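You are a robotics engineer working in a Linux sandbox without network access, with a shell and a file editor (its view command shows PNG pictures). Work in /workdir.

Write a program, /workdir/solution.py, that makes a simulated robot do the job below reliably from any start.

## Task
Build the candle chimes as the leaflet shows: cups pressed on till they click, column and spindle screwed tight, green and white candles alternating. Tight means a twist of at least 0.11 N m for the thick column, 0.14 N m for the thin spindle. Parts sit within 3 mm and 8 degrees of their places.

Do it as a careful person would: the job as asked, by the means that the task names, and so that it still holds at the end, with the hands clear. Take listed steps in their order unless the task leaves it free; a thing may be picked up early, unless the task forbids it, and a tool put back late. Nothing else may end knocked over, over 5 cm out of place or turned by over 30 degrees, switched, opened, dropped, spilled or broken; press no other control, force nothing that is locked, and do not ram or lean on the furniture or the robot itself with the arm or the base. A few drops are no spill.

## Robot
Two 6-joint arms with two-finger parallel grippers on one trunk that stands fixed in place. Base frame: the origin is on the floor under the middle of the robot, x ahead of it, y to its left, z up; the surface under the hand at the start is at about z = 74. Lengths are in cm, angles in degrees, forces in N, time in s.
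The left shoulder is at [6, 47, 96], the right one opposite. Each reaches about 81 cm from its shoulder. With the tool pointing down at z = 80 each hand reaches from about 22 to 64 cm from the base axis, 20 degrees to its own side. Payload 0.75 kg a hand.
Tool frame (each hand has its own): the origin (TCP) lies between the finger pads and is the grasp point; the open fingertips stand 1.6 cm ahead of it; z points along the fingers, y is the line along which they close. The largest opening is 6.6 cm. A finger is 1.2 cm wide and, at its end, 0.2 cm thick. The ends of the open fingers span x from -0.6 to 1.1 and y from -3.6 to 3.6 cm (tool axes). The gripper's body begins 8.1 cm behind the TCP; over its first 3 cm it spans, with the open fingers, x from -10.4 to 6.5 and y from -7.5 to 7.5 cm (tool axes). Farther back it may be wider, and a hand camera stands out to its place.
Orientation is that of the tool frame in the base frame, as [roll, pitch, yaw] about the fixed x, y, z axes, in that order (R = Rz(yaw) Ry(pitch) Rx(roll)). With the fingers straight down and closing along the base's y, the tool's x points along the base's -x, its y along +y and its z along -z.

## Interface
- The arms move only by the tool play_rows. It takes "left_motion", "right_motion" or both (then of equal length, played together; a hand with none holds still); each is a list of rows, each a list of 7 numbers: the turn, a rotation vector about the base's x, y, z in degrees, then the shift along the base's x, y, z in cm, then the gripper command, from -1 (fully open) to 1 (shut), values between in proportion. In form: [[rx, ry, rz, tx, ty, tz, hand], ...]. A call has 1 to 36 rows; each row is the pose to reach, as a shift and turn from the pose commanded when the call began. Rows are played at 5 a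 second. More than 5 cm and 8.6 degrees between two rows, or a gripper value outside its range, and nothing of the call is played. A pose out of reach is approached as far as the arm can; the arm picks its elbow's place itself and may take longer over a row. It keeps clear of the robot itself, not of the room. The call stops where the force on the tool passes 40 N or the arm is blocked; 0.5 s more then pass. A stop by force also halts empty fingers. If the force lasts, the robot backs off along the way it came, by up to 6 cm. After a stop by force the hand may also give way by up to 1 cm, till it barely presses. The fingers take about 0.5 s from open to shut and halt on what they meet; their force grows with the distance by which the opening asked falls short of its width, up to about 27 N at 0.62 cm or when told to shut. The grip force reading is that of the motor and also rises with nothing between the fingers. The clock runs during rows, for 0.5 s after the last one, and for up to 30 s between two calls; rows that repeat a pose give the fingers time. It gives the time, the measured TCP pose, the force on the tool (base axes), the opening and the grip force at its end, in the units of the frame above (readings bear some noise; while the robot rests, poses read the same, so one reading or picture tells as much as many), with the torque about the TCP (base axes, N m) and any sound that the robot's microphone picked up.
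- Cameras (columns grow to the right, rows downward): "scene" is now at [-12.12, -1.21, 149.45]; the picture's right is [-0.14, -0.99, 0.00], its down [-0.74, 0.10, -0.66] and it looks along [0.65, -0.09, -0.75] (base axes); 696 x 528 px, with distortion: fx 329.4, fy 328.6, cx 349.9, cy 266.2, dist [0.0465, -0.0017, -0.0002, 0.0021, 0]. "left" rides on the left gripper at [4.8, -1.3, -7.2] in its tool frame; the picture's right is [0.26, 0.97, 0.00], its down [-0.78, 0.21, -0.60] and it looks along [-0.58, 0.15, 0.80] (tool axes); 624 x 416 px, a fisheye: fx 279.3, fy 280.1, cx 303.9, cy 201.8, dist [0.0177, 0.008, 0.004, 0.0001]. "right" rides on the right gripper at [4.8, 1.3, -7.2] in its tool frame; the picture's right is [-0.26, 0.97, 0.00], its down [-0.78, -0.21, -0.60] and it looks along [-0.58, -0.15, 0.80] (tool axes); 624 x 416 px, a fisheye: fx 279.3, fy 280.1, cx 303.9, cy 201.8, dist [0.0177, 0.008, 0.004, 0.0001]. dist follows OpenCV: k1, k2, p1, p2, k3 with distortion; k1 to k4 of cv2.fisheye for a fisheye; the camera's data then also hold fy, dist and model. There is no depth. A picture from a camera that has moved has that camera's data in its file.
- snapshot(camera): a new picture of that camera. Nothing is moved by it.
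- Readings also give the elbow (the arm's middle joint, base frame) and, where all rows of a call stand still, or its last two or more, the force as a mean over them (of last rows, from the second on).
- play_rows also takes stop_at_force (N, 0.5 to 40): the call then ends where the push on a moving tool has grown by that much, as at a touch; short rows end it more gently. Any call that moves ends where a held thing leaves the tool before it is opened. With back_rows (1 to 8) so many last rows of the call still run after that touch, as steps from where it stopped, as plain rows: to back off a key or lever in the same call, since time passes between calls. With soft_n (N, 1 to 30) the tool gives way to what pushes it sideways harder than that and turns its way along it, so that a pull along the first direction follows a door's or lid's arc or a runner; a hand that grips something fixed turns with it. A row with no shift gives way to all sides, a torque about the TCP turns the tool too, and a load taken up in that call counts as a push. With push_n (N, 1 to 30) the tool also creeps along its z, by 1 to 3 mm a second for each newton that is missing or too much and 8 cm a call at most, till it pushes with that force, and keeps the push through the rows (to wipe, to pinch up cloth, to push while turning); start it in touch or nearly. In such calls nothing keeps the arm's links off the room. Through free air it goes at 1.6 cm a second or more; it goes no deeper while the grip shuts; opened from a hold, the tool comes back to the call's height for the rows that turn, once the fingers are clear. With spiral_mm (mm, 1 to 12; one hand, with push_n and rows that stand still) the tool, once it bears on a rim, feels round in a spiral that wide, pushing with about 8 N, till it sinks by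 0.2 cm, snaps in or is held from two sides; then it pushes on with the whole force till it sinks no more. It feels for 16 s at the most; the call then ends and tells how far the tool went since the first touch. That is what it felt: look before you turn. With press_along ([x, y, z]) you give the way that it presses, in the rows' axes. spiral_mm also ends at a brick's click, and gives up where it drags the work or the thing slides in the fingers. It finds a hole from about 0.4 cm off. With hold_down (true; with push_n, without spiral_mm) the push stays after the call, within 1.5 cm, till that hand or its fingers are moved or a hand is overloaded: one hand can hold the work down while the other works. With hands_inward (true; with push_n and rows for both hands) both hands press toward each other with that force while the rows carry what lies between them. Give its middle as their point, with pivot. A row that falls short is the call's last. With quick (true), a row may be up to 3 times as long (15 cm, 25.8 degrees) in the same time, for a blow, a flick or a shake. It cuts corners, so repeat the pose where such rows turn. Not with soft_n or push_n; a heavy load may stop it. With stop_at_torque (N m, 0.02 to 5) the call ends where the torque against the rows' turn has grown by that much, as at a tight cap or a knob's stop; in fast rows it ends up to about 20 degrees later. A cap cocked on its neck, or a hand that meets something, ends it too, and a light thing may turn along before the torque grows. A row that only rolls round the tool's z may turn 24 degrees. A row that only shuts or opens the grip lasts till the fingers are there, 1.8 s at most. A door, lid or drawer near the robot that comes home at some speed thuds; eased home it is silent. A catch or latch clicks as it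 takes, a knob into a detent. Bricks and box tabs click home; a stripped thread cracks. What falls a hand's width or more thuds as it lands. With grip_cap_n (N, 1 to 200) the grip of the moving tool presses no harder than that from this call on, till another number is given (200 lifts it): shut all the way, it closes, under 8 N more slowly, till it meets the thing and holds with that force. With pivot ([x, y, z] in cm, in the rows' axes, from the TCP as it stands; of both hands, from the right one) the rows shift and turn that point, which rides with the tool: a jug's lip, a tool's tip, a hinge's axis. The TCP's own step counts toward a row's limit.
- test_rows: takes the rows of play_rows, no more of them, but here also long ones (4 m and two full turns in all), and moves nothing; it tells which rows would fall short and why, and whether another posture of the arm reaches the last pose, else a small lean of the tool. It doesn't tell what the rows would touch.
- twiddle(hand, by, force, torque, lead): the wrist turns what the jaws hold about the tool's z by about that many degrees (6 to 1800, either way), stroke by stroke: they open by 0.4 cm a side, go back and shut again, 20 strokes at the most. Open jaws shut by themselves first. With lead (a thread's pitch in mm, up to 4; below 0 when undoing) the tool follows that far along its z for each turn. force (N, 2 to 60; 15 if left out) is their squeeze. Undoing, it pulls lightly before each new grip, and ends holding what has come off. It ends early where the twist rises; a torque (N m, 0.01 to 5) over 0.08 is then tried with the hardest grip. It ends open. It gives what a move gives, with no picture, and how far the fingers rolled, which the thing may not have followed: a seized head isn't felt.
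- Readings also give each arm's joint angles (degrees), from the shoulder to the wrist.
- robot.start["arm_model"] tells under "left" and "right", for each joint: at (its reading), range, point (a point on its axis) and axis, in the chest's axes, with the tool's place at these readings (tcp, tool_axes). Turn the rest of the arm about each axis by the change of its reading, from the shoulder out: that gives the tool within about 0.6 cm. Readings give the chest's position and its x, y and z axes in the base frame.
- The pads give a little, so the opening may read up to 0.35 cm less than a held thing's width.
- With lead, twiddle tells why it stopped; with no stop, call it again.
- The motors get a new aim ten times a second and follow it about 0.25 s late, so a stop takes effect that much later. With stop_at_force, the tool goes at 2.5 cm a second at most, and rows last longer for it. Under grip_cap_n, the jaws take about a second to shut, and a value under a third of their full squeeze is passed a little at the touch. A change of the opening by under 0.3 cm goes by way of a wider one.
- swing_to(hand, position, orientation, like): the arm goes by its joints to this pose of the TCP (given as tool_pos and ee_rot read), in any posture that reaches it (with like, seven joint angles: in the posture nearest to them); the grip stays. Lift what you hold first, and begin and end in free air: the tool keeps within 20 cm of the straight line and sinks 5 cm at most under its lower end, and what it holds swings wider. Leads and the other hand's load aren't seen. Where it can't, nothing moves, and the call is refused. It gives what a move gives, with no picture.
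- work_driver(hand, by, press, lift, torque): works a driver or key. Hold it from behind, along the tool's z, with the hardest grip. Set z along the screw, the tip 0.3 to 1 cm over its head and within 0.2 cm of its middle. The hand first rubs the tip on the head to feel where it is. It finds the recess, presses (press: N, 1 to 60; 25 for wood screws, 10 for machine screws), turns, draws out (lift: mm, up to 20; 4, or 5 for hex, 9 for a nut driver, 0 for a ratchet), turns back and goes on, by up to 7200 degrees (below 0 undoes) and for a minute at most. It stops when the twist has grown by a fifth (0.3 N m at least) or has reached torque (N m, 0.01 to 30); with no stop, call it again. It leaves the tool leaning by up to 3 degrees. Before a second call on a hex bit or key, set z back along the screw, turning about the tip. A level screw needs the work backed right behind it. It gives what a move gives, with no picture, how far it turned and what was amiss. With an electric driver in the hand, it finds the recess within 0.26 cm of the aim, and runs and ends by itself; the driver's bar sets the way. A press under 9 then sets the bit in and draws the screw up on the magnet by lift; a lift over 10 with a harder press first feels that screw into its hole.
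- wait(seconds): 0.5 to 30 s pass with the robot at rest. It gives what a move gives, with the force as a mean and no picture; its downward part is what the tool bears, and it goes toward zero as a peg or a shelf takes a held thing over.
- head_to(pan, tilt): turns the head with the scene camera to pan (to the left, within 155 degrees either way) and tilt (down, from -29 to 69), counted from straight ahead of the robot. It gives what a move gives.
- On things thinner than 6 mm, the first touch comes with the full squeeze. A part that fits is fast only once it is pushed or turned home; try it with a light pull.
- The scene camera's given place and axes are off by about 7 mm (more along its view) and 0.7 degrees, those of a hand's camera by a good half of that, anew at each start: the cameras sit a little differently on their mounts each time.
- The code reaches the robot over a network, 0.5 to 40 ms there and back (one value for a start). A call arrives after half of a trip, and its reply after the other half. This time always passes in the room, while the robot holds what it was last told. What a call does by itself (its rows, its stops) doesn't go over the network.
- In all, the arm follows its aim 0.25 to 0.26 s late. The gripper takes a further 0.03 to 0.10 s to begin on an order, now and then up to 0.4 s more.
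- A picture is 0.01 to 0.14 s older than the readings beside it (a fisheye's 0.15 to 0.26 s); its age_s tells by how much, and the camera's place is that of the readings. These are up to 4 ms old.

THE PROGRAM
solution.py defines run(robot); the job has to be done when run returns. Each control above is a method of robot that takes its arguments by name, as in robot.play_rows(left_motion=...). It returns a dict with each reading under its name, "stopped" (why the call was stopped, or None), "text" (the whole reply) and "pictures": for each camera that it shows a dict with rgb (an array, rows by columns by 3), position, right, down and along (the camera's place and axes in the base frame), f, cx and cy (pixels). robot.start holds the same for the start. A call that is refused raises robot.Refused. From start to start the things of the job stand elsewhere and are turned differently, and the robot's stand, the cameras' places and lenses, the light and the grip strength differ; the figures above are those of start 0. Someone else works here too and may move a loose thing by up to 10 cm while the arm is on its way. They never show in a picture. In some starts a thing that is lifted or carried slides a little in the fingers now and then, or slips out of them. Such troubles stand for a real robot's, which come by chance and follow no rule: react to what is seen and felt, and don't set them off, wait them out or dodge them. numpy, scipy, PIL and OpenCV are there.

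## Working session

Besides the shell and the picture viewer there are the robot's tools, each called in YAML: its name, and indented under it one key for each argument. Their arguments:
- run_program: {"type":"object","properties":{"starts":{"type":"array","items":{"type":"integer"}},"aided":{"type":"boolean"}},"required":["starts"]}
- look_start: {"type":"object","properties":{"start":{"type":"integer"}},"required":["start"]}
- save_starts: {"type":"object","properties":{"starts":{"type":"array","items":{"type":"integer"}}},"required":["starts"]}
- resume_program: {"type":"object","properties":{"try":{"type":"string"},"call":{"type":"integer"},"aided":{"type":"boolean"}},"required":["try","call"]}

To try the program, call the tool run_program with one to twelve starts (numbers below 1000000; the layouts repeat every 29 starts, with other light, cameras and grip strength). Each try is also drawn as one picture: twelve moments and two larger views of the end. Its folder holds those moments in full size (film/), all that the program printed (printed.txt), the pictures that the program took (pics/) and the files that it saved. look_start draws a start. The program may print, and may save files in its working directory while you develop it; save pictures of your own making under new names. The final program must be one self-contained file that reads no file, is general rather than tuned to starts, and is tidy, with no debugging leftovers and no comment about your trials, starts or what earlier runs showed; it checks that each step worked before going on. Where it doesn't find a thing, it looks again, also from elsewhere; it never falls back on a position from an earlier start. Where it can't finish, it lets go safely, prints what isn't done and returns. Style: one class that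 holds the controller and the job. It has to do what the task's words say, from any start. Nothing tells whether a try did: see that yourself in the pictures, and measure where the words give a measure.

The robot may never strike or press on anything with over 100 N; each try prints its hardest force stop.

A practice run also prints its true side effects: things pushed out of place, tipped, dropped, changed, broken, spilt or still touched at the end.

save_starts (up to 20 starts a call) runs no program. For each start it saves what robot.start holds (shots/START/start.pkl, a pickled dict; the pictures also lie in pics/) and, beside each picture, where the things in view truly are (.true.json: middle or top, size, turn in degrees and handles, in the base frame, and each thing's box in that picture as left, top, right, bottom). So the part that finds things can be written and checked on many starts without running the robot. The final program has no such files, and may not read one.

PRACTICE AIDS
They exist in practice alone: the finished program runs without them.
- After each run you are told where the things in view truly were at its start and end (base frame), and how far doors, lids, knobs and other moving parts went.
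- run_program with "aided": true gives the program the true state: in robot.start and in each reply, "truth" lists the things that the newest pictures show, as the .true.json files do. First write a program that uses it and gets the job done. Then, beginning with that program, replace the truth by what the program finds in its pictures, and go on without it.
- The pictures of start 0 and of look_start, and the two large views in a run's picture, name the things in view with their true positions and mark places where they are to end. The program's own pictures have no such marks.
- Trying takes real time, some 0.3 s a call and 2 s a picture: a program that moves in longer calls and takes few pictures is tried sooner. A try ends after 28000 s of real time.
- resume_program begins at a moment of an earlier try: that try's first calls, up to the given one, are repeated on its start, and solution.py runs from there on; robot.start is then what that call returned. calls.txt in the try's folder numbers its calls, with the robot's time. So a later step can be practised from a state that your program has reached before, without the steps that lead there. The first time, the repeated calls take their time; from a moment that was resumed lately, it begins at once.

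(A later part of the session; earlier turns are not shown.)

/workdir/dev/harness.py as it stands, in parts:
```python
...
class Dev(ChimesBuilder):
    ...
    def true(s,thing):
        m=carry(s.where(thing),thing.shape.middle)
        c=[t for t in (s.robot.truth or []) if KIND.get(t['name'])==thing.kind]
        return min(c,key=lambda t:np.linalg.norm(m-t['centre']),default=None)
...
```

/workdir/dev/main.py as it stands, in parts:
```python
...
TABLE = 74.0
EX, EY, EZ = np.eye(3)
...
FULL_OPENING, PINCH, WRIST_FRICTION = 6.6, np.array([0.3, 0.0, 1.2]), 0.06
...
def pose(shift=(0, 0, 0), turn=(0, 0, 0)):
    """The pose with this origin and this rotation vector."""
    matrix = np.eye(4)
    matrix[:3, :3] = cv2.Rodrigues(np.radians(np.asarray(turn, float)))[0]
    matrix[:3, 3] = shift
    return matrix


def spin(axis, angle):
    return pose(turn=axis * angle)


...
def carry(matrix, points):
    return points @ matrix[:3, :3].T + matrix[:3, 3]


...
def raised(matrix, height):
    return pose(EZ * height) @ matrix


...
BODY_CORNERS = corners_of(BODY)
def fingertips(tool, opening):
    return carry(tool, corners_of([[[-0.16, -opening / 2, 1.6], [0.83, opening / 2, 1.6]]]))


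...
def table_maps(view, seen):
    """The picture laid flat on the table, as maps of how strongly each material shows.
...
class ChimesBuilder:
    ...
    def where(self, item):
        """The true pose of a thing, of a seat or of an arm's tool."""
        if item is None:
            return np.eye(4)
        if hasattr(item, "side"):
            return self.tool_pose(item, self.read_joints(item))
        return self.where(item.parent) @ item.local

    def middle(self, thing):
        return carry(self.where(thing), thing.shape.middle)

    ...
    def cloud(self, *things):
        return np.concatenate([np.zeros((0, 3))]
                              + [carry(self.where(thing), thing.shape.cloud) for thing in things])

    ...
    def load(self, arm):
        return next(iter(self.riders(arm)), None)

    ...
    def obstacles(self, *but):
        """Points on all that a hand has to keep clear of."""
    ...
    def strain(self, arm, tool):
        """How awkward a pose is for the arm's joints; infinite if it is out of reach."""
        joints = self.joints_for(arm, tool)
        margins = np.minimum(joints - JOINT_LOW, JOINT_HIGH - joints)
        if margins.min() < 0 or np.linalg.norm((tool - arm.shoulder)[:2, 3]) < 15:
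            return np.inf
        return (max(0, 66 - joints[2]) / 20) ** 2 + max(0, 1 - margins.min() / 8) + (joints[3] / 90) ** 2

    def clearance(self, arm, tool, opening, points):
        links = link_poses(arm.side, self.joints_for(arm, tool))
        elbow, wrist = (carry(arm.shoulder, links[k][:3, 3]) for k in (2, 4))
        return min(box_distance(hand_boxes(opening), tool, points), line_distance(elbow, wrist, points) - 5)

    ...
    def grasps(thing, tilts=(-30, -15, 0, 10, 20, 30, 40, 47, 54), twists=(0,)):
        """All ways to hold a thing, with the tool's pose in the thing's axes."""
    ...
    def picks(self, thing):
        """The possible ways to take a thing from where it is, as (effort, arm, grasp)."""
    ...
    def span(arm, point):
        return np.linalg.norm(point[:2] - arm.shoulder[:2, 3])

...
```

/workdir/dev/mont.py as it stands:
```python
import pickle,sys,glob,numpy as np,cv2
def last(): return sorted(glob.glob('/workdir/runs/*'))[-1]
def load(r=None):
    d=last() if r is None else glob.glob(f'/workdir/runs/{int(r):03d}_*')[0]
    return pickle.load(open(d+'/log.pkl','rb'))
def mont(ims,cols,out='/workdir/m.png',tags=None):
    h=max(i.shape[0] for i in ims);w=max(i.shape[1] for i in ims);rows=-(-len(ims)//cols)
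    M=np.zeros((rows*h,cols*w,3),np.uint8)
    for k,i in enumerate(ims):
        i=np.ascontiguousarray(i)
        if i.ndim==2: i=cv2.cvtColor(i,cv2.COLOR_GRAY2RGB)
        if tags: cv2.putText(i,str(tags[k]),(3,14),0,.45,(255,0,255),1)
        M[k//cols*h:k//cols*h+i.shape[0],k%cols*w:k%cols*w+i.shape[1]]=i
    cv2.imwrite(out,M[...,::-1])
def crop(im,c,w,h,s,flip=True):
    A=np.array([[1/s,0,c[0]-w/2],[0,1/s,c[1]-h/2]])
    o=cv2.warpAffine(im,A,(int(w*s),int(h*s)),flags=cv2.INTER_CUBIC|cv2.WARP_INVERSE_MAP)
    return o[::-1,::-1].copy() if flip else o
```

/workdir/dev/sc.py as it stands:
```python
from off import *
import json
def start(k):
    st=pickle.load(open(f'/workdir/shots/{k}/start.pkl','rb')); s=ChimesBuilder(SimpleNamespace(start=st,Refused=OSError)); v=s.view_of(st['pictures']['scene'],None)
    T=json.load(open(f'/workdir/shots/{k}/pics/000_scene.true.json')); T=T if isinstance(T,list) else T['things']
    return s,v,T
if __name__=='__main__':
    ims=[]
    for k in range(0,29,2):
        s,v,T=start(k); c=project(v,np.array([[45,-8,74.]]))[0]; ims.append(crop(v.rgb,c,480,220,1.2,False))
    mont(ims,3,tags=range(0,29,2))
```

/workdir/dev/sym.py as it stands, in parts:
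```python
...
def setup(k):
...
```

```bash
cd /workdir; cat dev/off.py; cat dev/run.py; cat dev/mock.py | head -120; cat dev/lay.py | head -60
```

```text
"""offline: load per-picture state"""
import sys,pickle,glob; sys.path.insert(0,'/workdir/dev')
from main import *
from mont import mont,crop
np.set_printoptions(precision=2,suppress=True,linewidth=200)
def load(path,cls=ChimesBuilder):
    st,pic,arm,truth=pickle.load(open(path,'rb'))
    s=cls.__new__(cls); s.__dict__.update(pickle.loads(st)); s.covariance=np.float64(s.covariance)
    for t in s.kit: t.shape=SHAPES[t.kind]; vars(t).update({k:v for k,v in vars(PARTS[t.kind]).items() if k!='material'})
    for x in s.seats: x.final=True
    s.__dict__.setdefault('leaflets',[])
    pic['rgb']=cv2.imdecode(pic['rgb'],1); a=next((a for a in s.arms if a.name==arm),None)
    return s,s.view_of(pic,a),truth
def ck(run,n,cls=ChimesBuilder):
    s=cls.__new__(cls); s.__dict__.update(pickle.load(open(f'/workdir/runs/{run}/ck_{n}.pkl','rb')))
    for t in s.kit: t.shape=SHAPES[t.kind]; vars(t).update({k:v for k,v in vars(PARTS[t.kind]).items() if k!='material'})
    for x in s.seats: x.final=True
    return s
def get(s,name): return next(t for t in s.kit if t.name.startswith(name))
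from harness import *
import traceback
class R(Dev):
    def note_(s,*a):
        log(s.robot.n,'##',*a,'t=%.0f'%s.reading['time'])
    def persist(s,step,*a):
        s.__dict__.setdefault('done',0); k=s.k; s.k+=1
        if k<s.done: return
        try: super().persist(step,*a)
        except (IndexError,KeyError): print(traceback.format_exc()); raise
        s.done+=1; tag=s.seats[-1].kind if step.__name__=='fill_seats' else step.__name__; s.ckpt(tag)
        s.brief.append('%d:%s'%(s.robot.n,tag))
        if s.k==s.stop: raise KeyboardInterrupt
    def mount(s,*a,**k):
        s.km+=1
        if s.km>len(s.seats): return super().mount(*a,**k)
        s.persist(s.fill_seats); return s.occupant(s.seats[s.km-1])
    def sight(s,v):
        t0=time.process_time(); b=[t.name for t in s.kit if t.found]; super().sight(v); new=[t for t in s.kit if t.found and t.name not in b]
        if new or time.process_time()-t0>.2: s.note_('sight %.0fs'%(time.process_time()-t0),' '.join('%s%s%.0f'%(t.kind,s.middle(t)[:2].round(),lean(s.where(t))) for t in new))
    def lose(s,t): s.note_('lose',s.cmp(t)); super().lose(t)
    def orient(s,v,t):
        b=t.local; super().orient(v,t)
        if b is not t.local: s.note_('orient %.0f'%turn_of(inverse(b)@t.local)[2],s.cmp(t))
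    def unseat(s,t): say('unseat',t.name); s.note_('unseat',s.cmp(t)); super().unseat(t)
    def take(s,arm,t,g):
        s.ckpt('take'); s.note_('take',arm.name,t.name,'tilt',g.tilt,'w',g.width,s.joints_for(arm,s.where(t)@g.pose)); super().take(arm,t,g); s.note_('taken',s.reading[arm.name+'_opening'],twist_between(inverse(g.pose),t.local)); s.g=g
    def pick(s,arm,t,g):
        super().pick(arm,t,g); s.note_('picked',s.reading[arm.name+'_opening'],twist_between(inverse(g.pose),t.local))
    def lower(s,arm,t,seat):
        s.note_('lower',t.name,'on',seat.parent.name if seat.parent else seat.local[:2,3]); r=super().lower(arm,t,seat); s.note_('lowered',r,s.offset(t,seat)[:3,3],'F',s.reading[arm.name+'_force'],s.read_joints(arm)); return r
    def misfit(s,arm,t,seat,a):
        r=super().misfit(arm,t,seat,a); log(s.robot.n,'  misfit',np.array(r),'lean %.0f'%lean(t.local),s.reading[arm.name+'_force']); return r
    def leave(s,arm,t,seat):
        r=super().leave(arm,t,seat); s.note_('left',s.offset(t,seat)[:3,3],s.cmp(t)); return r
    def yaws(s):
        T={t['name']:t['yaw'] for t in s.robot.truth or []}; return [T.get(x) for x in('chimes foot','thick column','bell bar','thin spindle')]
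    def let_go(s,arm,t,*a):
        super().let_go(arm,t,*a)
        if t.tight: s.note_('released',s.yaws())
    def tighten(s,arm):
        r=super().tighten(arm); s.note_('tighten %.2f'%r); s.tw.append(round(float(r),2)); return r
    def roll(s,arm,a,**k):
        r=super().roll(arm,a,**k)
        if k or not arm.opening: s.note_('roll',*k.values(),r,'q6 %.0f'%s.read_joints(arm)[5],'tw %.2f'%s.twist(arm),s.reading[arm.name+'_opening'],s.yaws())
        return r
    def settle(s,arm,goal,*a,**k):
        n=s.robot.n; super().settle(arm,goal,*a,**k); log(s.robot.n,'  settle',s.robot.n-n,twist_between(s.where(arm),goal))
def say(*a):
    log(CUR[0].robot.n,'##','SAY',*a); CUR.append(0)
    if len(CUR)<7 or not a[0].startswith('Try'): print(CUR[0].robot.n,*[x.replace('Trying again: ','')[:70] for x in a])
main.print=say; CUR=[]
def go(robot,ck=None,stop=None,limit=2000,cls=R):
    cv2.setNumThreads(1); s=cls(robot,ck); s.robot.limit=limit; CUR.append(s); s.k=s.km=0; s.stop=stop; s.brief=[]; s.tw=[]; s.robot.loud=False
    try: s.work()
    except KeyboardInterrupt: pass
    except Exception: print(s.robot.n,''.join(traceback.format_exc().splitlines(True)[-7:]))
    finally: print(' '.join(s.brief[-2:]),s.tw,'cpu %.0f'%time.process_time()); s.finish()
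"""kinematic mock: smoke test of all code paths"""
from sym import *
class Rob:
    class Refused(Exception): pass
    def __init__(r,s): r.s=s; r.start=s.reading; r.rd=dict(s.reading); r.cmd={a.name:inverse(a.shoulder)@s.read_pose(a) for a in s.arms}; r.n=0; r.strokes=0; r.rd['time']=0; r.T={}
    def set(r,a,aim,way):
        q=aim+r.s.trail(a,aim,way); T=a.shoulder@link_poses(a.side,q)[-1]
        r.rd[a.name+'_tool_pos']=T[:3,3]; r.rd[a.name+'_ee_rot']=[heading((T[2,2],T[2,1])),-np.degrees(np.arcsin(T[2,0])),heading(T[:2,0])]
    def swing_to(r,hand,position,orientation,like):
        a=r.s.arms[hand=='right']; aim=np.delete(like,2); r.cmd[hand]=link_poses(a.side,aim)[-1]; r.set(a,aim,0); r.rd.update(stopped=None,heard=None,text=''); r.rd['time']+=1; return dict(r.rd)
    def play_rows(r,left_motion=None,right_motion=None,**o):
        a=r.s.arms[left_motion is None]; M=np.array(left_motion or right_motion); assert 0<len(M)<=36 and abs(M[:,6]).max()<=1; base=last=r.cmd[a.name]; r.n+=1
        for m in M:
            T=nudged(base,m[:6]); d=twist_between(last,T); z=abs(d[:3]@T[:3,2]); n=np.linalg.norm(d[:3])
            assert np.linalg.norm(d[3:])<5 and (n<8.6 or (n-z<.01 and n<24 and np.linalg.norm(d[3:])<.01)),d; last=T
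        r.cmd[a.name]=last; aim=solve_joints(a.side,last); q=r.s.read_joints(a); t0=r.s.trail(a,aim,0); dr=t0-r.s.trail(a,aim,1)
        r.set(a,aim,np.clip((aim+t0-q)/dr,-1,1)); r.rd.update(stopped=None,heard=None,text=''); dt=.5+.2*len(M); r.rd['time']+=dt
        f=sys._getframe(2); k=[]
        while f and len(k)<4: k.append(f.f_code.co_name); f=f.f_back
        k=next((x for x in ('park','cross','settle','roll','grip','rise','line') if x in k),'x'); r.T[k]=r.T.get(k,0)+dt
        w=(1-M[-1,6])*3.3; r.rd[a.name+'_opening']=w if w>.01 else r.s.w
        L=r.s.load(a)
        if L and L.kind=='cup' and M[-1,5]<-1: r.rd['heard']='snap'
        if o.get('stop_at_torque',1)<.4:
            r.strokes+=1
            if r.strokes in(7,22): r.rd['stopped']='torque'
        elif 'stop_at_torque' in o:
            b=next(t for t in r.s.kit if t.kind=='bar'); b.local=b.local@spin(EZ,-(heading(b.local[:2,0])%90))
        r.rd[a.name+'_ft_torque']=[0,0,.4*(sys._getframe(3).f_code.co_name=='tighten')]
        return dict(r.rd)
    def snapshot(r,camera): r.n+=1; return r.start
class Mock(ChimesBuilder):
    def survey(s):
        for a in s.arms: s.park(a,49)
        s.visit(s.middle(s.foot)); return True
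    def take(s,arm,t,g): s.w=g.width; super().take(arm,t,g); s.o.append(f"{t.kind[:3]}{arm.name[0].upper()}{g.tilt}")
    def match(s,view,item,solid,place,others,tries=3):
        e=outline(view,solid,place,others)
        return e and SimpleNamespace(good=True,weight=1,moved=0,score=1-abs(place-s.where(item)).sum()*.01,surprise=0,edges=e,pose=place)
    def learn(s,view,fit): return fit
if __name__=='__main__':
  import main
  for k in map(int,sys.argv[1:]):
    s=setup(k); s.__class__=Mock; s.robot=Rob(s); t0=time.time()
    main.wax_colour=lambda v,f: next(t.material for t in s.things if np.allclose(s.where(t),f.pose))
    try: s.work()
    except LookupError as e: s.o.append('FAIL '+repr(e))
    print(k,'%.0fs'%(time.time()-t0),'sim %.0f'%s.reading['time'],'calls',s.robot.n,{k:round(v) for k,v in s.robot.T.items()},' '.join(s.o),flush=True)
import json,numpy as np,cv2,sys
sys.path.insert(0,'/workdir/dev'); from mont import mont
ims=[]
for k in range(29):
    T=json.load(open(f'/workdir/shots/{k}/pics/000_scene.true.json'))
    T=T if isinstance(T,list) else T.get('things',T)
    S=2.4; im=np.full((int(70*S),int(125*S),3),255,np.uint8); P=lambda p:(int((55-p[1])*S),int((85-p[0])*S))
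    for y in (47,-47): cv2.circle(im,P((6,y)),int(55*S),(200,200,200))
    cv2.line(im,P((18.3,55)),P((18.3,-70)),(0,0,0))
    for t in T:
        n=t['name']; r={'chimes foot':8,'fan wheel':7.3,'bell':1.7}.get(n,1.3)
        col={'chimes foot':(200,160,0),'fan wheel':(200,100,0),'bell':(120,120,120),'candle cup':(255,0,0),'thick column':(0,0,255),'thin spindle':(0,200,255),'bell bar':(200,0,200),'clover striker':(0,0,0)}.get(n,(0,160,0))
        if n=='bell bar':
            a=np.radians(t['yaw']); d=5.4*np.array([np.cos(a),np.sin(a),0]); cv2.line(im,P(t['centre']+d),P(t['centre']-d),col,4)
        else: cv2.circle(im,P(t['centre']),int(r*S),col,-1)
    ims.append(im)
mont(ims,5,tags=range(29))
```

```bash
cd /workdir; cat src/b_filter.py | sed -n 1,130p; cat src/c_motion.py
```

```text
class ChimesBuilder:
    """The robot's picture of the table, the control of its arms, and the steps of the leaflet."""

    def __init__(self, robot):
        self.robot = robot
        self.reading = robot.start
        self.errors = np.zeros(0)
        self.covariance = np.zeros((0, 0))
        self.head_slots = self.new_slots([0.6] * 3 + [0.7] * 3)
        self.arms = [self.new_arm("left", -1), self.new_arm("right", 1)]
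        self.kit = [self.new_thing(kind, k) for kind in PARTS for k in range(PARTS[kind].count)]
        self.foot = self.kit[0]
        self.seats = []
        self.clicks = 0
        self.mirages = []
        self.surveyed = False
        self.table = None
        self.leaflets = []
        self.work_place = None

    # ---- The filter: errors of arms and cameras, poses of things ----

    def new_slots(self, deviations):
        first = len(self.errors)
        slots = np.arange(first, first + len(deviations))
        self.errors = np.pad(self.errors, (0, len(slots)))
        self.covariance = np.pad(self.covariance, (0, len(slots)))
        self.covariance[slots, slots] = np.square(deviations)
        return slots

    def forget(self, slots, deviations):
        self.covariance[slots, :] = self.covariance[:, slots] = 0
        self.covariance[slots, slots] = np.square(deviations)

    def new_arm(self, name, side):
        shoulder = np.add(self.reading["chest position"], self.reading["arm_model"][name]["point"][1])
        arm = SimpleNamespace(name=name, side=side, shoulder=pose(shoulder), aim=None,
                              in_step=False, opening=FULL_OPENING, parked=0, trail=np.zeros((2, 6)))
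        # Errors of the joints' zeros, their sag under load, the arm's stand, the camera's mount,
        # and a remainder at the tool that fades as the arm moves on.
        arm.deviations = np.r_[1.5, 0.7, 1.0, 3.0, 3.0, 3.0, 0, 0.04, 0.08, 0, 0.3, 0,
                               [0.4] * 3, [0.5] * 3, [0.3] * 3, [0.35] * 3, [0.15] * 3, [0.06] * 3]
        arm.slots = self.new_slots(arm.deviations)
        arm.mount = pose((4.81, 1.27 * side, -7.22))
        picture = self.robot.start["pictures"][name]
        arm.mount[:3, :3] = (inverse(self.read_pose(arm)) @ self.given_pose(picture))[:3, :3]
        return arm

    def new_thing(self, kind, number):
        """A thing is found once it has been sighted, and sure once a hand has seen it closely."""
        thing = SimpleNamespace(name=f"{kind} {number + 1}", kind=kind, **vars(PARTS[kind]),
                                shape=SHAPES[kind], slots=self.new_slots(np.zeros(6)), parent=None,
                                local=np.eye(4), found=False, sure=False, turned=False, seat=None,
                                tight=False, relays=0, misses=0)
        if kind == "candle":
            thing.material = ("green", "white")[number % 2]
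        return thing

    @staticmethod
    def lineage(thing):
        """A thing and all the things that it rides on."""
        while hasattr(thing, "kind"):
            yield thing
            thing = thing.parent

    def riders(self, item):
        return [thing for thing in self.kit if thing.parent is item]

    @property
    def things(self):
        """The things whose places are known."""
        return [thing for thing in self.kit if all(item.found for item in self.lineage(thing))]

    def attach(self, thing, parent, place, deviations):
        """From now on the thing rides on this arm or thing (None: the table) at this pose."""
        thing.parent, thing.local = parent, inverse(self.where(parent)) @ place
        self.forget(thing.slots, deviations)

    def tie(self, thing, link):
        """A thing's pose was derived from other estimates and shares their errors."""
        self.covariance[thing.slots, :] += link @ self.covariance
        self.covariance[:, thing.slots] += self.covariance @ link.T

    def loosen(self, thing, deviations):
        """Makes a thing's pose less certain; a held thing turns about the fingertips."""
        ways = lever(thing.local[:3, 3] - PINCH) if thing.parent in self.arms else np.eye(6)
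        self.covariance[np.ix_(thing.slots, thing.slots)] += ways * np.square(deviations) @ ways.T

    def read_pose(self, arm):
        roll, pitch, yaw = self.reading[arm.name + "_ee_rot"]
        return pose(self.reading[arm.name + "_tool_pos"], EZ * yaw) @ spin(EY, pitch) @ spin(EX, roll)

    def opening(self, arm):
        return self.reading[arm.name + "_opening"]

    def read_joints(self, arm):
        return solve_joints(arm.side, inverse(arm.shoulder) @ self.read_pose(arm))

    @staticmethod
    def given_pose(picture):
        axes = np.array([picture["right"], picture["down"], picture["along"]], float).T
        return pose(picture["position"], turn_of(axes))

    def tool_pose(self, arm, joints, errors=None):
        """Where the tool truly is when the motors read these angles."""
        zeros, sag, stand, _, rest = (self.errors[arm.slots] if errors is None else errors).reshape(5, 6)
        tool = link_poses(arm.side, joints + zeros + sag * weight_torques(joints))[-1]
        return nudged(nudged(arm.shoulder, stand) @ tool, rest)

    def joints_for(self, arm, tool):
        """What the motors read when the tool truly is at this pose."""
        zeros, sag, stand, _, rest = self.errors[arm.slots].reshape(5, 6)
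        joints = solve_joints(arm.side, inverse(nudged(arm.shoulder, stand)) @ nudged(tool, -rest))
        return joints - zeros - sag * weight_torques(joints - zeros)

    def where(self, item):
        """The true pose of a thing, of a seat or of an arm's tool."""
        if item is None:
            return np.eye(4)
        if hasattr(item, "side"):
            return self.tool_pose(item, self.read_joints(item))
        return self.where(item.parent) @ item.local

    def middle(self, thing):
        return carry(self.where(thing), thing.shape.middle)

    def is_lying(self, thing):
        return lean(self.where(thing)) > 30

    # ---- Moving the arms ----

    @staticmethod
    def trail(arm, joints, way):
        """How far weight and friction keep the joints from their aim; way is -1, 0 or 1 for each."""
        load = weight_torques(joints)
        sag = np.array([0, 0.13, 0, 0, 0.03, 0]) + np.array([0, 0.167, 0.09, 0, 0.3, 0]) * load
        drag = np.array([0.16, 0.51, 0.15, 0.2, 0.22, 0.16]) + np.array([0, 0.083, 0.09, 0, 0, 0]) * abs(load)
        share = (np.asarray(way) + 1) / 2
        return sag - drag * way + arm.trail[0] * (1 - share) + arm.trail[1] * share

    def holding_aim(self, arm):
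        """The aim that keeps an arm where it is without pushing."""
        joints = self.read_joints(arm)
        return joints - self.trail(arm, joints, 0)

    def fade(self, arm, before):
        """What was learnt about the tool's error at one posture counts for less at another."""
        keep = np.exp(-np.abs(self.read_joints(arm) - before).sum() / 60)
        slots = arm.slots[-6:]
        self.errors[slots] *= keep
        self.covariance[slots, :] *= keep
        self.covariance[:, slots] *= keep
        self.covariance[slots, slots] += (1.1 - keep ** 2) * arm.deviations[-6:] ** 2

    def load(self, arm):
        return next(iter(self.riders(arm)), None)

    def play(self, arm, aims, **options):
        """Sends joint aims as rows; tells whether they were all played."""
        aims, load = list(aims), self.load(arm)
        arm.parked = 0
        while aims:
            before, origin = self.read_joints(arm), link_poses(arm.side, arm.aim)[-1]
            count = 1
            while count < min(36, len(aims)) and np.abs(aims[count] - arm.aim)[[0, 3, 5]].sum() < 170:
                count += 1
            rows = [[*twist_between(origin, link_poses(arm.side, aim)[-1]).tolist(),
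                     1 - 2 * arm.opening / FULL_OPENING] for aim in aims[:count]]
            self.reading = self.robot.play_rows(**{arm.name + "_motion": rows}, **options)
            arm.aim, aims = aims[count - 1], aims[count:]
            self.fade(arm, before)
            heard = str(self.reading.get("heard"))
            self.clicks += heard.count("snap") - heard.count("pop")
            cut_short = self.reading["stopped"] or "out of reach" in self.reading["text"]
            if cut_short:
                arm.aim, arm.in_step = self.holding_aim(arm), False
            if load and not arm.opening and self.opening(arm) < 0.15:
                self.lose(load)
                raise RuntimeError(f"{load.name} has left the fingers")
            if cut_short:
                return False
        return True

    def swing(self, arm, joints):
        """Goes to an aim given outright, so that later rows count from a known pose."""
        aim = joints - self.trail(arm, joints, 0)
        tool = arm.shoulder @ link_poses(arm.side, aim)[-1]
        angles = [heading(tool[2, :0:-1][1:]), -np.degrees(np.arcsin(tool[2, 0])), heading(tool[:2, 0])]
        self.reading = self.robot.swing_to(hand=arm.name, position=tool[:3, 3].tolist(),
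                                           orientation=[float(a) for a in angles],
                                           like=np.insert(aim, 2, 0).tolist())
        arm.aim, arm.in_step = aim, True

    def follow(self, arm, path, free=True, rest=2, **options):
        """Leads the joints along a path with their friction made up for, then lets them rest."""
        path = np.array([self.read_joints(arm), *path])
        steps = np.diff(path, axis=0)
        ways = np.clip(steps * len(steps) / 0.08, -1, 1)
        aims = [joints - self.trail(arm, joints, way) for joints, way in zip(path, [ways[0], *ways])]
        if np.abs(steps[0]).max() > 3:
            del aims[0]
        done = self.play(arm, self.in_rows(arm, aims + aims[-1:] * rest), **options)
        if done and free and rest:
            miss = np.clip(self.read_joints(arm) - path[-1], -0.5, 0.5)
            for row, way in enumerate((-1, 1)):
                arm.trail[row] += 0.25 * miss * (way * steps[-3:].sum(0) > 0.6) * (ways[-1] == way)
        return done

    @staticmethod
    def in_rows(arm, aims):
        """Puts more aims between those that are too far apart for one row."""
        result = [arm.aim]
        for aim in aims:
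            last = result[-1]
            step = twist_between(link_poses(arm.side, last)[-1], link_poses(arm.side, aim)[-1])
            limit = 8.3 if np.abs(aim - last)[:5].max() > 1e-6 else 23.5
            turn = max(np.linalg.norm(step[:3]), *abs(aim - last))
            count = int(max(turn / limit, np.linalg.norm(step[3:]) / 4.8)) + 1
            result += [last + (aim - last) * (k + 1) / count for k in range(count)]
        return result[1:]

    def line(self, arm, goal, pace=1.0, **options):
        """Moves the tool straight to a true pose, by pace cm a row."""
        start = self.where(arm)
        twist = twist_between(start, goal)
        count = int(max(np.linalg.norm(twist[3:]) / pace, np.linalg.norm(twist[:3]) / 5)) + 1
        return self.follow(arm, [self.joints_for(arm, nudged(start, twist * (k + 1) / count))
                                 for k in range(count)], **options)

    def settle(self, arm, goal, within, tries=5, pace=1.0, upright=0.5):
        """Repeats a move until the tool rests close to the goal; upright weighs a miss in height."""
        for _ in range(tries):
            miss = twist_between(self.where(arm), goal)
            if np.linalg.norm(miss * [0.05, 0.05, 0.05, 1, 1, upright]) < within:
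                break
            if not self.line(arm, goal, pace, rest=1):
                raise RuntimeError(f"the {arm.name} arm was stopped near its goal")

    def travel(self, arm, goal):
        """Goes to a pose in free air by the lowest clear way, with the other arm out of the way."""
        self.park(self.arms[arm.side < 0])
        self.cross(arm, goal)

    def park(self, arm, aside=39):
        """Draws an arm back until its hand is at least so far to its own side."""
        if arm.parked < aside:
            tool = downward((26, -aside * arm.side, 104), 0)
            wrist = np.clip(self.read_joints(arm)[5], -100, 100) - self.joints_for(arm, tool)[5]
            self.cross(arm, tool @ spin(EZ, wrist * arm.side))
            arm.parked = aside

    def cross(self, arm, goal):
        """Up, across and down; what turn of the wrist does not fit into that is made on the way."""
        def joints_at(tool, height):
            # Where the arm cannot get so high with the tool as it is, the tool leans outward.
            axis = unit(np.cross((tool - arm.shoulder)[:3, 3], EZ))
            for angle in range(0, 60, 2):
                joints = self.joints_for(arm, nudged(tool, np.r_[axis * angle, 0, 0, height - tool[2, 3]]))
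                if joints[2] > JOINT_LOW[2] - 3:
                    break
            return np.clip(joints, JOINT_LOW - 3, JOINT_HIGH + 3)

        def is_clear(tool):
            if load and (box_distance(load.shape.bounds[None], tool @ load.local, points) < 2.2
                         or lowest_point(load.shape, tool @ load.local) < TABLE + 0.9):
                return False
            return (self.clearance(arm, tool, opening, points) > 2.2
                    and carry(tool, BODY_CORNERS)[:, 2].min() > TABLE + 1.8)

        if not arm.in_step:
            self.swing(arm, self.read_joints(arm))
        start, load = self.where(arm), self.load(arm)
        points, opening = self.obstacles(load), max(arm.opening, self.opening(arm))
        lowest = min(start[2, 3], goal[2, 3])
        for level in np.arange(lowest, 112, 1.5):
            heights = np.maximum(level, [start[2, 3], goal[2, 3]])
            first, last = joints_at(start, heights[0]), joints_at(goal, heights[1])
            rows = int(np.max(abs(last - first)[:5] / [2, 2.5, 4, 7, 7])) + 3
            extra = np.eye(6)[5] * (last - first - np.clip(last - first, -5 * rows, 5 * rows))
            shares = np.linspace(0, 1, rows)
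            way = [first + share * extra for share in np.linspace(0, 1, int(abs(extra[5]) / 22 + 0.9), False)]
            way += [first + extra + (share - np.sin(2 * np.pi * share) / 12) * (last - first - extra)
                    for share in shares]
            tools = [self.tool_pose(arm, joints) for joints in way]
            dip = heights.min() - min(tool[2, 3] for tool in tools)
            if dip < 0.5 * (1 + level - lowest) and all(map(is_clear, tools)):
                break
        up = [joints_at(start, z) for z in np.arange(heights[0], start[2, 3], -3)[::-1]]
        down = [joints_at(goal, z) for z in np.arange(goal[2, 3], heights[1], 2.5)[::-1]]
        if not self.follow(arm, up + way[1:] + down, rest=1):
            raise RuntimeError(f"the {arm.name} arm was stopped on its way")

    def rise(self, arm, height, pace=1.5):
        self.line(arm, raised(self.where(arm), height), pace, rest=1)

    def roll(self, arm, angle, **options):
        """Turns the last joint alone; a greater angle is clockwise from above."""
        if not arm.in_step and arm.opening:
            self.swing(arm, self.read_joints(arm))
        aim = np.r_[arm.aim[:5], angle * arm.side]
        return self.play(arm, self.in_rows(arm, [aim, aim] if arm.opening else [aim]), **options)

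    def grip(self, arm, opening):
        arm.opening = opening
        self.play(arm, [self.holding_aim(arm)] * 2)
        return self.opening(arm)
```

```bash
cd /workdir; cat dev/sym.py; cat dev/harness.py | head -90; cat dev/symf.sh
```

```text
"""symbolic run of the planner over the layouts"""
from sc import *
from harness import KIND
import time,os
cv2.setNumThreads(1)
class Sym(ChimesBuilder):
    def survey(s): return True
    def find_all(s):
        for t in s.kit: t.sure=True
    def pick(s,arm,t,g):
        e=s.effort(arm,s.where(t)@g.pose,g.width+1.6,5,s.obstacles(t)); s.attach(t,arm,s.where(arm)@inverse(g.pose),np.zeros(6)); s.reading[arm.name+'_opening']=g.width
        s.o.append(f"{t.kind[:3]}{arm.name[0].upper()}{g.tilt}"+('p' if g.penalty>3 else '')+(f"[{e:.0f}]" if e>1.5 else ''))
    def lower(s,arm,t,seat):
        g=SimpleNamespace(pose=inverse(t.local),width=s.reading[arm.name+'_opening']); e,turn=s.best_turn(arm,g,seat,s.obstacles(t),{})
        if e==np.inf: s.o[-1]+='X'; return False
        s.attach(t,seat.parent,s.where(seat.parent)@seat.local@spin(EZ,turn*(t.period>0)),np.zeros(6)); t.seat=seat if seat.parent else None; s.clicks+=1; arm.aim=s.joints_for(arm,s.where(seat.parent)@seat.local@spin(EZ,turn)@g.pose); arm.parked=0; s.arms[arm.side<0].parked=39
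        s.o[-1]+=('' if seat.parent else '>T')+(f"({e:.0f})" if e>1.5 else ''); return True
    def screw(s,a,t,seat): t.tight=True
    def square_bar(s,bar,sp): bar.local=bar.local@spin(EZ,-BAR_LEAD); return True
    def sits_well(s,t): return True
    def leave(s,*a): return True
    def slide(s,arm,g,way): s.foot.local=pose(way)@s.foot.local; s.foot.relays+=1; s.o.append(f"FOOT{arm.name[0].upper()}{g.tilt}>{s.foot.local[:2,3].round()}")
def setup(k):
    f=f'/workdir/dev/cache/{k}.pkl'
    s,v,T=start(k); s.__class__=Sym; s.o=[]
    if not os.path.exists(f):
        s.table=table_top(table_maps(v,1)['bare']); s.sight(v); pickle.dump((s.table,{t.kind:s.where(t) for t in s.things if t.kind in('rest','spindle','foot')}),open(f,'wb'))
    s.table,D=pickle.load(open(f,'rb')); d=np.r_[T[0]['centre'][:2]-D.pop('foot')[:2,3],0]; s.table=s.table+d[:2]*(s.table[0,0]>25)
    for t in s.kit: t.found=False; t.parent=None
    def put(kind,P,mat=None):
        t=next(t for t in s.kit if t.kind==kind and not t.found and (kind!='candle' or t.material==mat)); t.found=t.sure=True; t.local=P; return t
    for t in T: put(KIND[t['name']],pose([*t['centre'][:2],t['foot_top_z'][0]+(t['tilt']>5)*.7],EZ*t['yaw']),t['name'][:5])
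    for kind,P in D.items():
        if any(t.kind==kind and not t.found for t in s.kit): put(kind,pose(d)@P)
    if not next(t for t in s.kit if t.kind=='spindle').found: put('spindle',pose((71.8,-19.6,74) if k==25 else (60,-40,74))); s.o.append('nospindle')
    for kk,n in (('candle','rack'),('striker','block')):
        m=[t for t in s.things if t.kind==kk]; p=m[0].local.copy(); p[:3,3]=np.r_[np.mean([t.local for t in m],0)[:2,3],74]; h=put(n,p)
        for t in m: s.attach(t,h,t.local,np.zeros(6))
    for a in s.arms: a.aim=s.read_joints(a)
    s.surveyed=True; return s
if __name__=='__main__':
  os.makedirs('/workdir/dev/cache',exist_ok=True)
  for k in map(int,sys.argv[1:]):
    s=setup(k%29); t0=time.time(); rng=np.random.default_rng(k)
    if k>28:
        for a in s.arms: s.errors[a.slots]=rng.normal(0,1,30).clip(-1.7,1.7)*a.deviations*.8
    try: s.build()
    except LookupError as e: s.o.append('FAIL '+str(e))
    print(k,'%.0fs'%(time.time()-t0),' '.join(s.o),flush=True)
import sys,pickle,time,os,copy
sys.path.insert(0,'/workdir/dev')
import main
from main import *
np.set_printoptions(precision=2,suppress=True,linewidth=200)
KIND={'chimes foot':'foot','candle cup':'cup','bell':'bell','thick column':'column','thin spindle':'spindle','green chime candle':'candle','white chime candle':'candle','clover striker':'striker','fan wheel':'wheel','bell bar':'bar'}
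LOG=None
def log(*a):
    global LOG
    if LOG is None: LOG=open('log.txt','w')
    print(*a,file=LOG,flush=True)
class Spy:
    def __init__(s,r): s.r=r; s.start=r.start; s.Refused=r.Refused; s.n=0; s.truth=r.start.get('truth'); s.calls=[]; s.loud=True; s.limit=1e9
    def __getattr__(s,k):
        def f(**kw):
            r=getattr(s.r,k)(**kw); s.n+=1; s.truth=r.get('truth')
            s.calls.append((s.n,k,kw,{a:b for a,b in r.items() if a not in('pictures',)}))
            if r.get('time',0)>s.limit or os.path.exists('/workdir/STOP'): print('LIMIT'); raise KeyboardInterrupt
            e=[l for l in r['text'].split('\n') if not l.startswith(('time','left_','right_','chest','head','left joints','right joints','truth','taken','stops so far'))]
            if e:
                log(s.n,'  >>',e)
                if s.loud: print(s.n,'  >>',e)
            return r
        return f
class Dev(ChimesBuilder):
    def __init__(s,robot,ckpt=None):
        spy=Spy(robot); s.cur=None; os.makedirs('ov',exist_ok=True)
        if ckpt:
            d=pickle.load(open(ckpt,'rb')); spy.n=d.pop('n'); s.__dict__.update(d); s.robot=spy; s.__dict__.setdefault('leaflets',[])
            for x in s.seats: x.final=True
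            for t in s.kit: t.shape=SHAPES[t.kind]; vars(t).update({k:v for k,v in vars(PARTS[t.kind]).items() if k!='material'})
        else: super().__init__(spy)
    def state(s):
        d={k:v for k,v in s.__dict__.items() if k not in('robot','cur')}; d['n']=s.robot.n
        sh=[t.shape for t in s.kit]
        for t in s.kit: t.shape=None
        b=pickle.dumps(d)
        for t,x in zip(s.kit,sh): t.shape=x
        return b
    def ckpt(s,tag=''):
        open(f'ck_{s.robot.n}.pkl','wb').write(s.state()); log('CKPT',s.robot.n,tag,s.reading['time'])
    def flush(s):
        if s.cur is not None: cv2.imwrite(f'ov/{s.cur.n:04d}.jpg',s.cur.ov[::-1,::-1,::-1] if s.cur.arm else s.cur.ov[...,::-1],[1,92])
        s.cur=None
    def view_of(s,picture,arm):
        s.flush(); v=super().view_of(picture,arm); v.n=s.robot.n; v.ov=cv2.resize(v.rgb,None,fx=2,fy=2,interpolation=cv2.INTER_CUBIC); s.cur=v
        cov=s.covariance; s.covariance=np.float32(cov)
        pickle.dump((s.state(),dict(picture,rgb=cv2.imencode('.png',picture['rgb'])[1]),arm and arm.name,s.robot.truth),open(f'ov/{v.n:04d}.pkl','wb')); s.covariance=cov
        return v
    def true(s,thing):
        m=carry(s.where(thing),thing.shape.middle)
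        c=[t for t in (s.robot.truth or []) if KIND.get(t['name'])==thing.kind]
        return min(c,key=lambda t:np.linalg.norm(m-t['centre']),default=None)
    def cmp(s,thing):
        W=s.where(thing); m=carry(W,thing.shape.middle); t=s.true(thing)
        return f"{thing.name} est {m} yaw {heading(W[:2,0]):.1f} lean {lean(W):.1f}"+(f" | true {t['centre']} {t['yaw']} {t['tilt']}" if t else '')
    def match(s,view,item,solid,place,*a,**k):
        f=super().match(view,item,solid,place,*a,**k)
        if f: f.item=item
        return f
    def learn(s,view,f):
        super().learn(view,f)
        if f:
            item=f.item
            for u in project(view,carry(s.where(item) if hasattr(item,'kind') and f.good else f.pose,f.edges.points)): cv2.circle(view.ov,(int(u[0]*2+1),int(u[1]*2+1)),1,(0,0,255) if f.good else (255,0,0),-1)
            log(view.n,'  fit','ok ' if f.good else 'BAD','sc %.2f sur %.1f vis %.2f d %.0f'%(f.score,f.surprise,f.edges.share,np.linalg.norm(f.pose[:3,3]-view.pose[:3,3])),f.twist,s.cmp(item) if hasattr(item,'kind') else 'finger')
        return f
    def finish(s):
        s.flush(); pickle.dump(s.robot.calls,open('calls.pkl','wb'))
python3 -c "
import sys,re
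for l in sys.stdin: print(*[w for w in l.split() if not re.fullmatch(r'[a-z]{3}[LR]\d+',w)])"
```

```bash
cd /workdir; export OMP_NUM_THREADS=1; cat > dev/t28.py <<'E'
import pickle,glob,numpy as np,re,json,os
np.set_printoptions(precision=1,suppress=True)
seen={}
for d in sorted(glob.glob('/workdir/runs/0[3-5]*')):
    if not os.path.exists(d+'/calls.pkl'): continue
    st=int(d.split('start')[1].split('_')[0])
    C=pickle.load(open(d+'/calls.pkl','rb'))
    if not C or C[0][0]!=1 or len(C)<300: continue
    T0=json.load(open(f'/workdir/shots/{st%29}/pics/000_scene.true.json')); T0=T0 if isinstance(T0,list) else T0.get('things',T0)
    held=set(); out=[]
    for n,k,kw,r in C:
        hands=[np.array(r[a+'_tool_pos']) for a in('left','right') if a+'_tool_pos' in r]
        for t0 in T0:
            if any(np.linalg.norm(h-t0['centre'])<5.5 for h in hands): held.add(t0['name'])
        for t in r.get('truth') or []:
            c=[t0 for t0 in T0 if t0['name']==t['name']]
            if not c or t['name'] in held: continue
            t0=min(c,key=lambda t0:np.linalg.norm(np.subtract(t0['centre'],t['centre']))); dd=np.subtract(t['centre'],t0['centre'])
            if np.linalg.norm(dd)>1.5 and not out: out.append((n,r['time'],t['name'],np.array(t0['centre'][:2]),np.array(t['centre'][:2]),round(np.linalg.norm(dd),1)))
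    seen[st]=out
for st,o in sorted(seen.items(),key=lambda x:(x[0]%29,x[0])):
    if o: o=o[0]; print(st,st%29,*o,'span %.0f'%min(np.hypot(o[4][0]-6,abs(o[4][1])-47) for _ in [0]))
print(len(seen))
E
python3 dev/t28.py
```

```text
58 0 262 483.5 bell bar [58.5 -4.9] [58.5 -4.7] 1.9 span 67
65 7 307 582.6 bell bar [59.5  1.9] [61.7  7. ] 5.6 span 69
69 11 37 125.9 candle cup [38.5  8.4] [43.  13.4] 6.7 span 50
76 18 430 728.0 fan wheel [ 42.5 -55.1] [ 45.4 -50.7] 5.3 span 40
107 20 211 408.8 bell bar [64.2  5.7] [62.9 12.7] 7.1 span 66
57 28 455 772.7 fan wheel [ 49.6 -47.2] [ 44.9 -41.5] 7.4 span 39
65
```

```bash
cd /workdir; export OMP_NUM_THREADS=1; cat > dev/t28.py <<'E'
import pickle,glob,numpy as np,re,json,os
np.set_printoptions(precision=1,suppress=True)
seen={}
for d in sorted(glob.glob('/workdir/runs/0[2-5]*')):
    if not os.path.exists(d+'/calls.pkl'): continue
    st=int(d.split('start')[1].split('_')[0])
    C=pickle.load(open(d+'/calls.pkl','rb'))
    if not C or C[0][0]!=1 or len(C)<300: continue
    T0=json.load(open(f'/workdir/shots/{st%29}/pics/000_scene.true.json')); T0=T0 if isinstance(T0,list) else T0.get('things',T0)
    H=[]; out=[]
    for n,k,kw,r in C:
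        H+=[np.array(r[a+'_tool_pos']) for a in('left','right') if a+'_tool_pos' in r]
        for t in r.get('truth') or []:
            c=[t0 for t0 in T0 if t0['name']==t['name']]
            if not c or not H: continue
            t0=min(c,key=lambda t0:np.linalg.norm(np.subtract(t0['centre'],t['centre']))); dd=np.subtract(t['centre'],t0['centre'])
            if np.linalg.norm(dd)>1.5 and abs(dd[2])<.3 and not out and np.linalg.norm(np.array(H)-t['centre'],axis=1).min()>4: out.append((n,r['time'],t['name'],np.array(t0['centre'][:2]),np.array(t['centre'][:2]),round(np.linalg.norm(dd),1)))
    seen[st]=out
for st,o in sorted(seen.items(),key=lambda x:(x[0]%29,x[0])):
    if o: o=o[0]; print(st,st%29,*o,'span %.0f>%.0f'%tuple(np.hypot(p[0]-6,abs(p[1])-47) for p in o[3:5]))
print(len(seen))
E
python3 dev/t28.py
```

```text
58 0 60 155.0 candle cup [30.7  7.8] [ 25.4 -35.9] 44.0 span 46>22
174 0 282 543.3 bell bar [58.5 -4.9] [51.8 14. ] 20.1 span 67>56
31 2 488 809.6 bell [ 51.6 -17.6] [ 55.3 -15.5] 4.3 span 54>59
60 2 92 199.9 candle cup [21.2 -4.8] [ 31.4 -10. ] 11.4 span 45>45
177 3 54 137.4 bell bar [32.1 -4.1] [38.8  3.2] 9.9 span 50>55
35 6 69 171.5 candle cup [47.1 15.8] [48.9 22. ] 6.5 span 52>50
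36 7 74 153.1 candle cup [29.1 45. ] [32.7 50.9] 6.9 span 23>27
65 7 49 124.5 candle cup [49.9 10.7] [45.2 12.7] 5.1 span 57>52
37 8 112 290.0 candle cup [31.6 -5.5] [27.5 -5.5] 4.1 span 49>47
66 8 94 219.0 candle cup [ 56.4 -16. ] [ 62.1 -17. ] 5.8 span 59>64
67 9 358 644.4 bell [ 33.4 -31.1] [ 36.5 -11.4] 19.9 span 32>47
40 11 275 509.0 bell [27.8 -6.5] [ 35.1 -33.1] 27.6 span 46>32
69 11 37 125.9 candle cup [38.5  8.4] [43.  13.4] 6.7 span 50>50
41 12 338 581.6 bell [ 30.6 -31.7] [ 26.1 -31.1] 4.5 span 29>26
43 14 100 219.3 candle cup [40.3 28.3] [34.8 26.2] 5.9 span 39>36
103 16 230 451.6 bell bar [ 24.3 -23.1] [48.8  3.9] 36.5 span 30>61
76 18 430 728.0 fan wheel [ 42.5 -55.1] [ 45.4 -50.7] 5.3 span 37>40
48 19 94 201.0 candle cup [35.9 17.6] [45.1 28.4] 14.2 span 42>43
107 20 211 408.8 bell bar [64.2  5.7] [62.9 12.7] 7.1 span 71>66
51 22 220 396.9 bell bar [ 23.  -40.5] [42.7 -9.4] 36.8 span 18>53
109 22 216 408.3 bell bar [ 23.  -40.5] [49.   4.3] 51.8 span 18>61
53 24 76 154.6 candle cup [35.1 22.8] [40.  20.9] 5.3 span 38>43
55 26 96 199.8 candle cup [46.7 23.5] [48.9 17.5] 6.4 span 47>52
57 28 455 772.7 fan wheel [ 49.6 -47.2] [ 44.9 -41.5] 7.4 span 44>39
65
```

```bash
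cd /workdir; export OMP_NUM_THREADS=1; cat dev/sc.py; cat > dev/t29.py <<'E'
from sym import *
ORDER=['cup','column','bar','spindle','bell','candle','wheel','striker']
def cases(k):
    s=setup(k); _,v,T=start(k); s.leaflets=table_maps(v,1)['leaflets']
    for t in [t for t in s.things if t.entry and not t.parent]:
        gone=[x for x in s.things if x.kind in ORDER[:ORDER.index(t.kind if t.kind!='spindle' else 'column')]]
        for x in gone: x.found=False
        L=t.local
        for a in range(0,360,45):
            t.local=pose(carry(spin(EZ,a),EX*6))@L
            sp=min(s.span(arm,s.middle(t)) for arm in s.arms)
            P=s.cloud(*[x for x in s.things if x is not t and x.kind!='rest'])[:,:2]
            if s.leaflets: P=np.r_[P,s.leaflets[0].corners[0][:,:2]]
            C=s.cloud(t)[::3,:2]
            if np.linalg.norm(P[:,None]-C,axis=2).min()<1.0 or C[:,0].min()<s.table[0,0]: continue
            yield s,t,sp
        t.local=L
        for x in gone: x.found=True
if __name__=='__main__':
  for k in map(int,sys.argv[1:]):
    n=0; o=[]
    for s,t,sp in cases(k):
        n+=1
        if (sp>62 or sp<24 or s.middle(t)[0]<27) and not s.picks(t): o.append('%s(%.0f,%.0f)%.0f'%(t.kind,*s.middle(t)[:2],sp))
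    print(k,n,len(o),*o,flush=True)
E
(python3 dev/t29.py $(seq 0 2 28) > /tmp/a.txt 2>&1 &  python3 dev/t29.py $(seq 1 2 28) > /tmp/b.txt 2>&1; wait); sort -n /tmp/a.txt /tmp/b.txt
```

```text
from off import *
import json
def start(k):
    st=pickle.load(open(f'/workdir/shots/{k}/start.pkl','rb')); s=ChimesBuilder(SimpleNamespace(start=st,Refused=OSError)); v=s.view_of(st['pictures']['scene'],None)
    T=json.load(open(f'/workdir/shots/{k}/pics/000_scene.true.json')); T=T if isinstance(T,list) else T['things']
    return s,v,T
if __name__=='__main__':
    ims=[]
    for k in range(0,29,2):
        s,v,T=start(k); c=project(v,np.array([[45,-8,74.]]))[0]; ims.append(crop(v.rgb,c,480,220,1.2,False))
    mont(ims,3,tags=range(0,29,2))
0 61 2 cup(68,2)77 cup(66,-3)75
1 61 4 cup(70,-3)78 cup(69,1)78 cup(64,-9)70 cup(69,-7)74
2 50 0
3 68 0
4 61 1 cup(63,-10)68
5 71 0
6 65 3 cup(72,9)76 cup(66,3)74 cup(70,5)76
7 64 0
8 64 0
9 63 1 bell(64,-16)66
10 42 0
11 53 0
12 72 0
13 60 0
14 62 0
15 70 0
16 73 2 bell(68,-7)74 bell(67,-3)75
17 59 0
18 61 0
19 68 0
20 69 3 bar(70,6)76 bar(64,-0)75 bar(68,1)77
21 51 1 bell(28,-44)22
22 61 0
23 48 0
24 70 0
25 67 3 spindle(78,-20)77 spindle(76,-15)77 spindle(72,-14)74
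26 62 0
27 69 3 cup(80,29)77 cup(79,34)74 cup(79,25)76
28 65 0
```

```bash
cd /workdir; export OMP_NUM_THREADS=1; cat > dev/t30.py <<'E'
from t29 import *
def best(s,t,pts,rolls=(0,),up=0,tilts=range(30,61,3)):
    place=s.where(t); b=(-9,)
    for g in s.grasps(t,tilts,(-5,0,5)):
      for arm in s.arms:
        for r in rolls:
            tool=raised(place@g.pose@pose(PINCH)@spin(EZ,r)@pose(-PINCH),up)
            if tool[2,2]>-.45 or carry(tool,BODY_CORNERS)[:,2].min()<TABLE+.9 or s.strain(arm,tool)==np.inf or abs(tool[2,1])>.56: continue
            tips=fingertips(tool,g.width+1.6)[:,2].min()
            gap=min(s.clearance(arm,raised(tool,l),g.width+1.6,pts[pts[:,2]>tips+.1]) for l in(0,2.5))
            b=max(b,(round(gap,1),-abs(r),g.tilt))
    return b
for k in map(int,sys.argv[1:]):
    for s,t,sp in cases(k):
        if (sp>62 or sp<24 or s.middle(t)[0]<27) and not s.picks(t):
            loose=[x for x in s.things if x.entry]; held=[x for x in loose if not x.parent]
            print(k,'%s(%.0f,%.0f)%.0f'%(t.kind,*s.middle(t)[:2],sp),'fine',best(s,t,s.obstacles(t)),'notable',best(s,t,s.obstacles(*held)),'noloose',best(s,t,s.obstacles(*loose)),'none',best(s,t,s.obstacles(*s.kit)),flush=True)
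E
(python3 dev/t30.py 0 4 9 20 25 > /tmp/a.txt 2>&1 &  python3 dev/t30.py 1 6 16 21 27 > /tmp/b.txt 2>&1; wait); sort -n /tmp/a.txt /tmp/b.txt | sed 's/np.float64//g'
```

```text
0 cup(66,-3)75 fine (-9,) notable (-9,) noloose (-9,) none (-9,)
0 cup(68,2)77 fine (-9,) notable (-9,) noloose (-9,) none (-9,)
1 cup(64,-9)70 fine ((0.0), 0, 57) notable ((0.0), 0, 57) noloose ((1.6), 0, 33) none ((4.0), 0, 57)
1 cup(69,-7)74 fine (-9,) notable (-9,) noloose (-9,) none (-9,)
1 cup(69,1)78 fine (-9,) notable (-9,) noloose (-9,) none (-9,)
1 cup(70,-3)78 fine (-9,) notable (-9,) noloose (-9,) none (-9,)
4 cup(63,-10)68 fine ((0.0), 0, 57) notable ((4.0), 0, 57) noloose ((4.0), 0, 57) none ((4.0), 0, 57)
6 cup(66,3)74 fine ((0.0), 0, 57) notable ((0.0), 0, 57) noloose ((0.0), 0, 57) none ((4.0), 0, 57)
6 cup(70,5)76 fine (-9,) notable (-9,) noloose (-9,) none (-9,)
6 cup(72,9)76 fine (-9,) notable (-9,) noloose (-9,) none (-9,)
9 bell(64,-16)66 fine ((0.0), 0, 51) notable ((0.0), 0, 51) noloose ((0.5), 0, 30) none ((4.0), 0, 51)
16 bell(67,-3)75 fine (-9,) notable (-9,) noloose (-9,) none (-9,)
16 bell(68,-7)74 fine (-9,) notable (-9,) noloose (-9,) none (-9,)
20 bar(64,-0)75 fine ((0.0), 0, 54) notable ((0.0), 0, 54) noloose ((0.2), 0, 36) none ((4.0), 0, 54)
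20 bar(68,1)77 fine (-9,) notable (-9,) noloose (-9,) none (-9,)
20 bar(70,6)76 fine (-9,) notable (-9,) noloose (-9,) none (-9,)
21 bell(28,-44)22 fine ((0.0), 0, 51) notable ((0.0), 0, 51) noloose ((0.0), 0, 51) none ((4.0), 0, 51)
25 spindle(72,-14)74 fine ((0.9), 0, 57) notable ((0.9), 0, 57) noloose ((4.0), 0, 60) none ((4.0), 0, 60)
25 spindle(76,-15)77 fine (-9,) notable (-9,) noloose (-9,) none (-9,)
25 spindle(78,-20)77 fine (-9,) notable (-9,) noloose (-9,) none (-9,)
27 cup(79,25)76 fine (-9,) notable (-9,) noloose (-9,) none (-9,)
27 cup(79,34)74 fine (-9,) notable (-9,) noloose (-9,) none (-9,)
27 cup(80,29)77 fine (-9,) notable (-9,) noloose (-9,) none (-9,)
```

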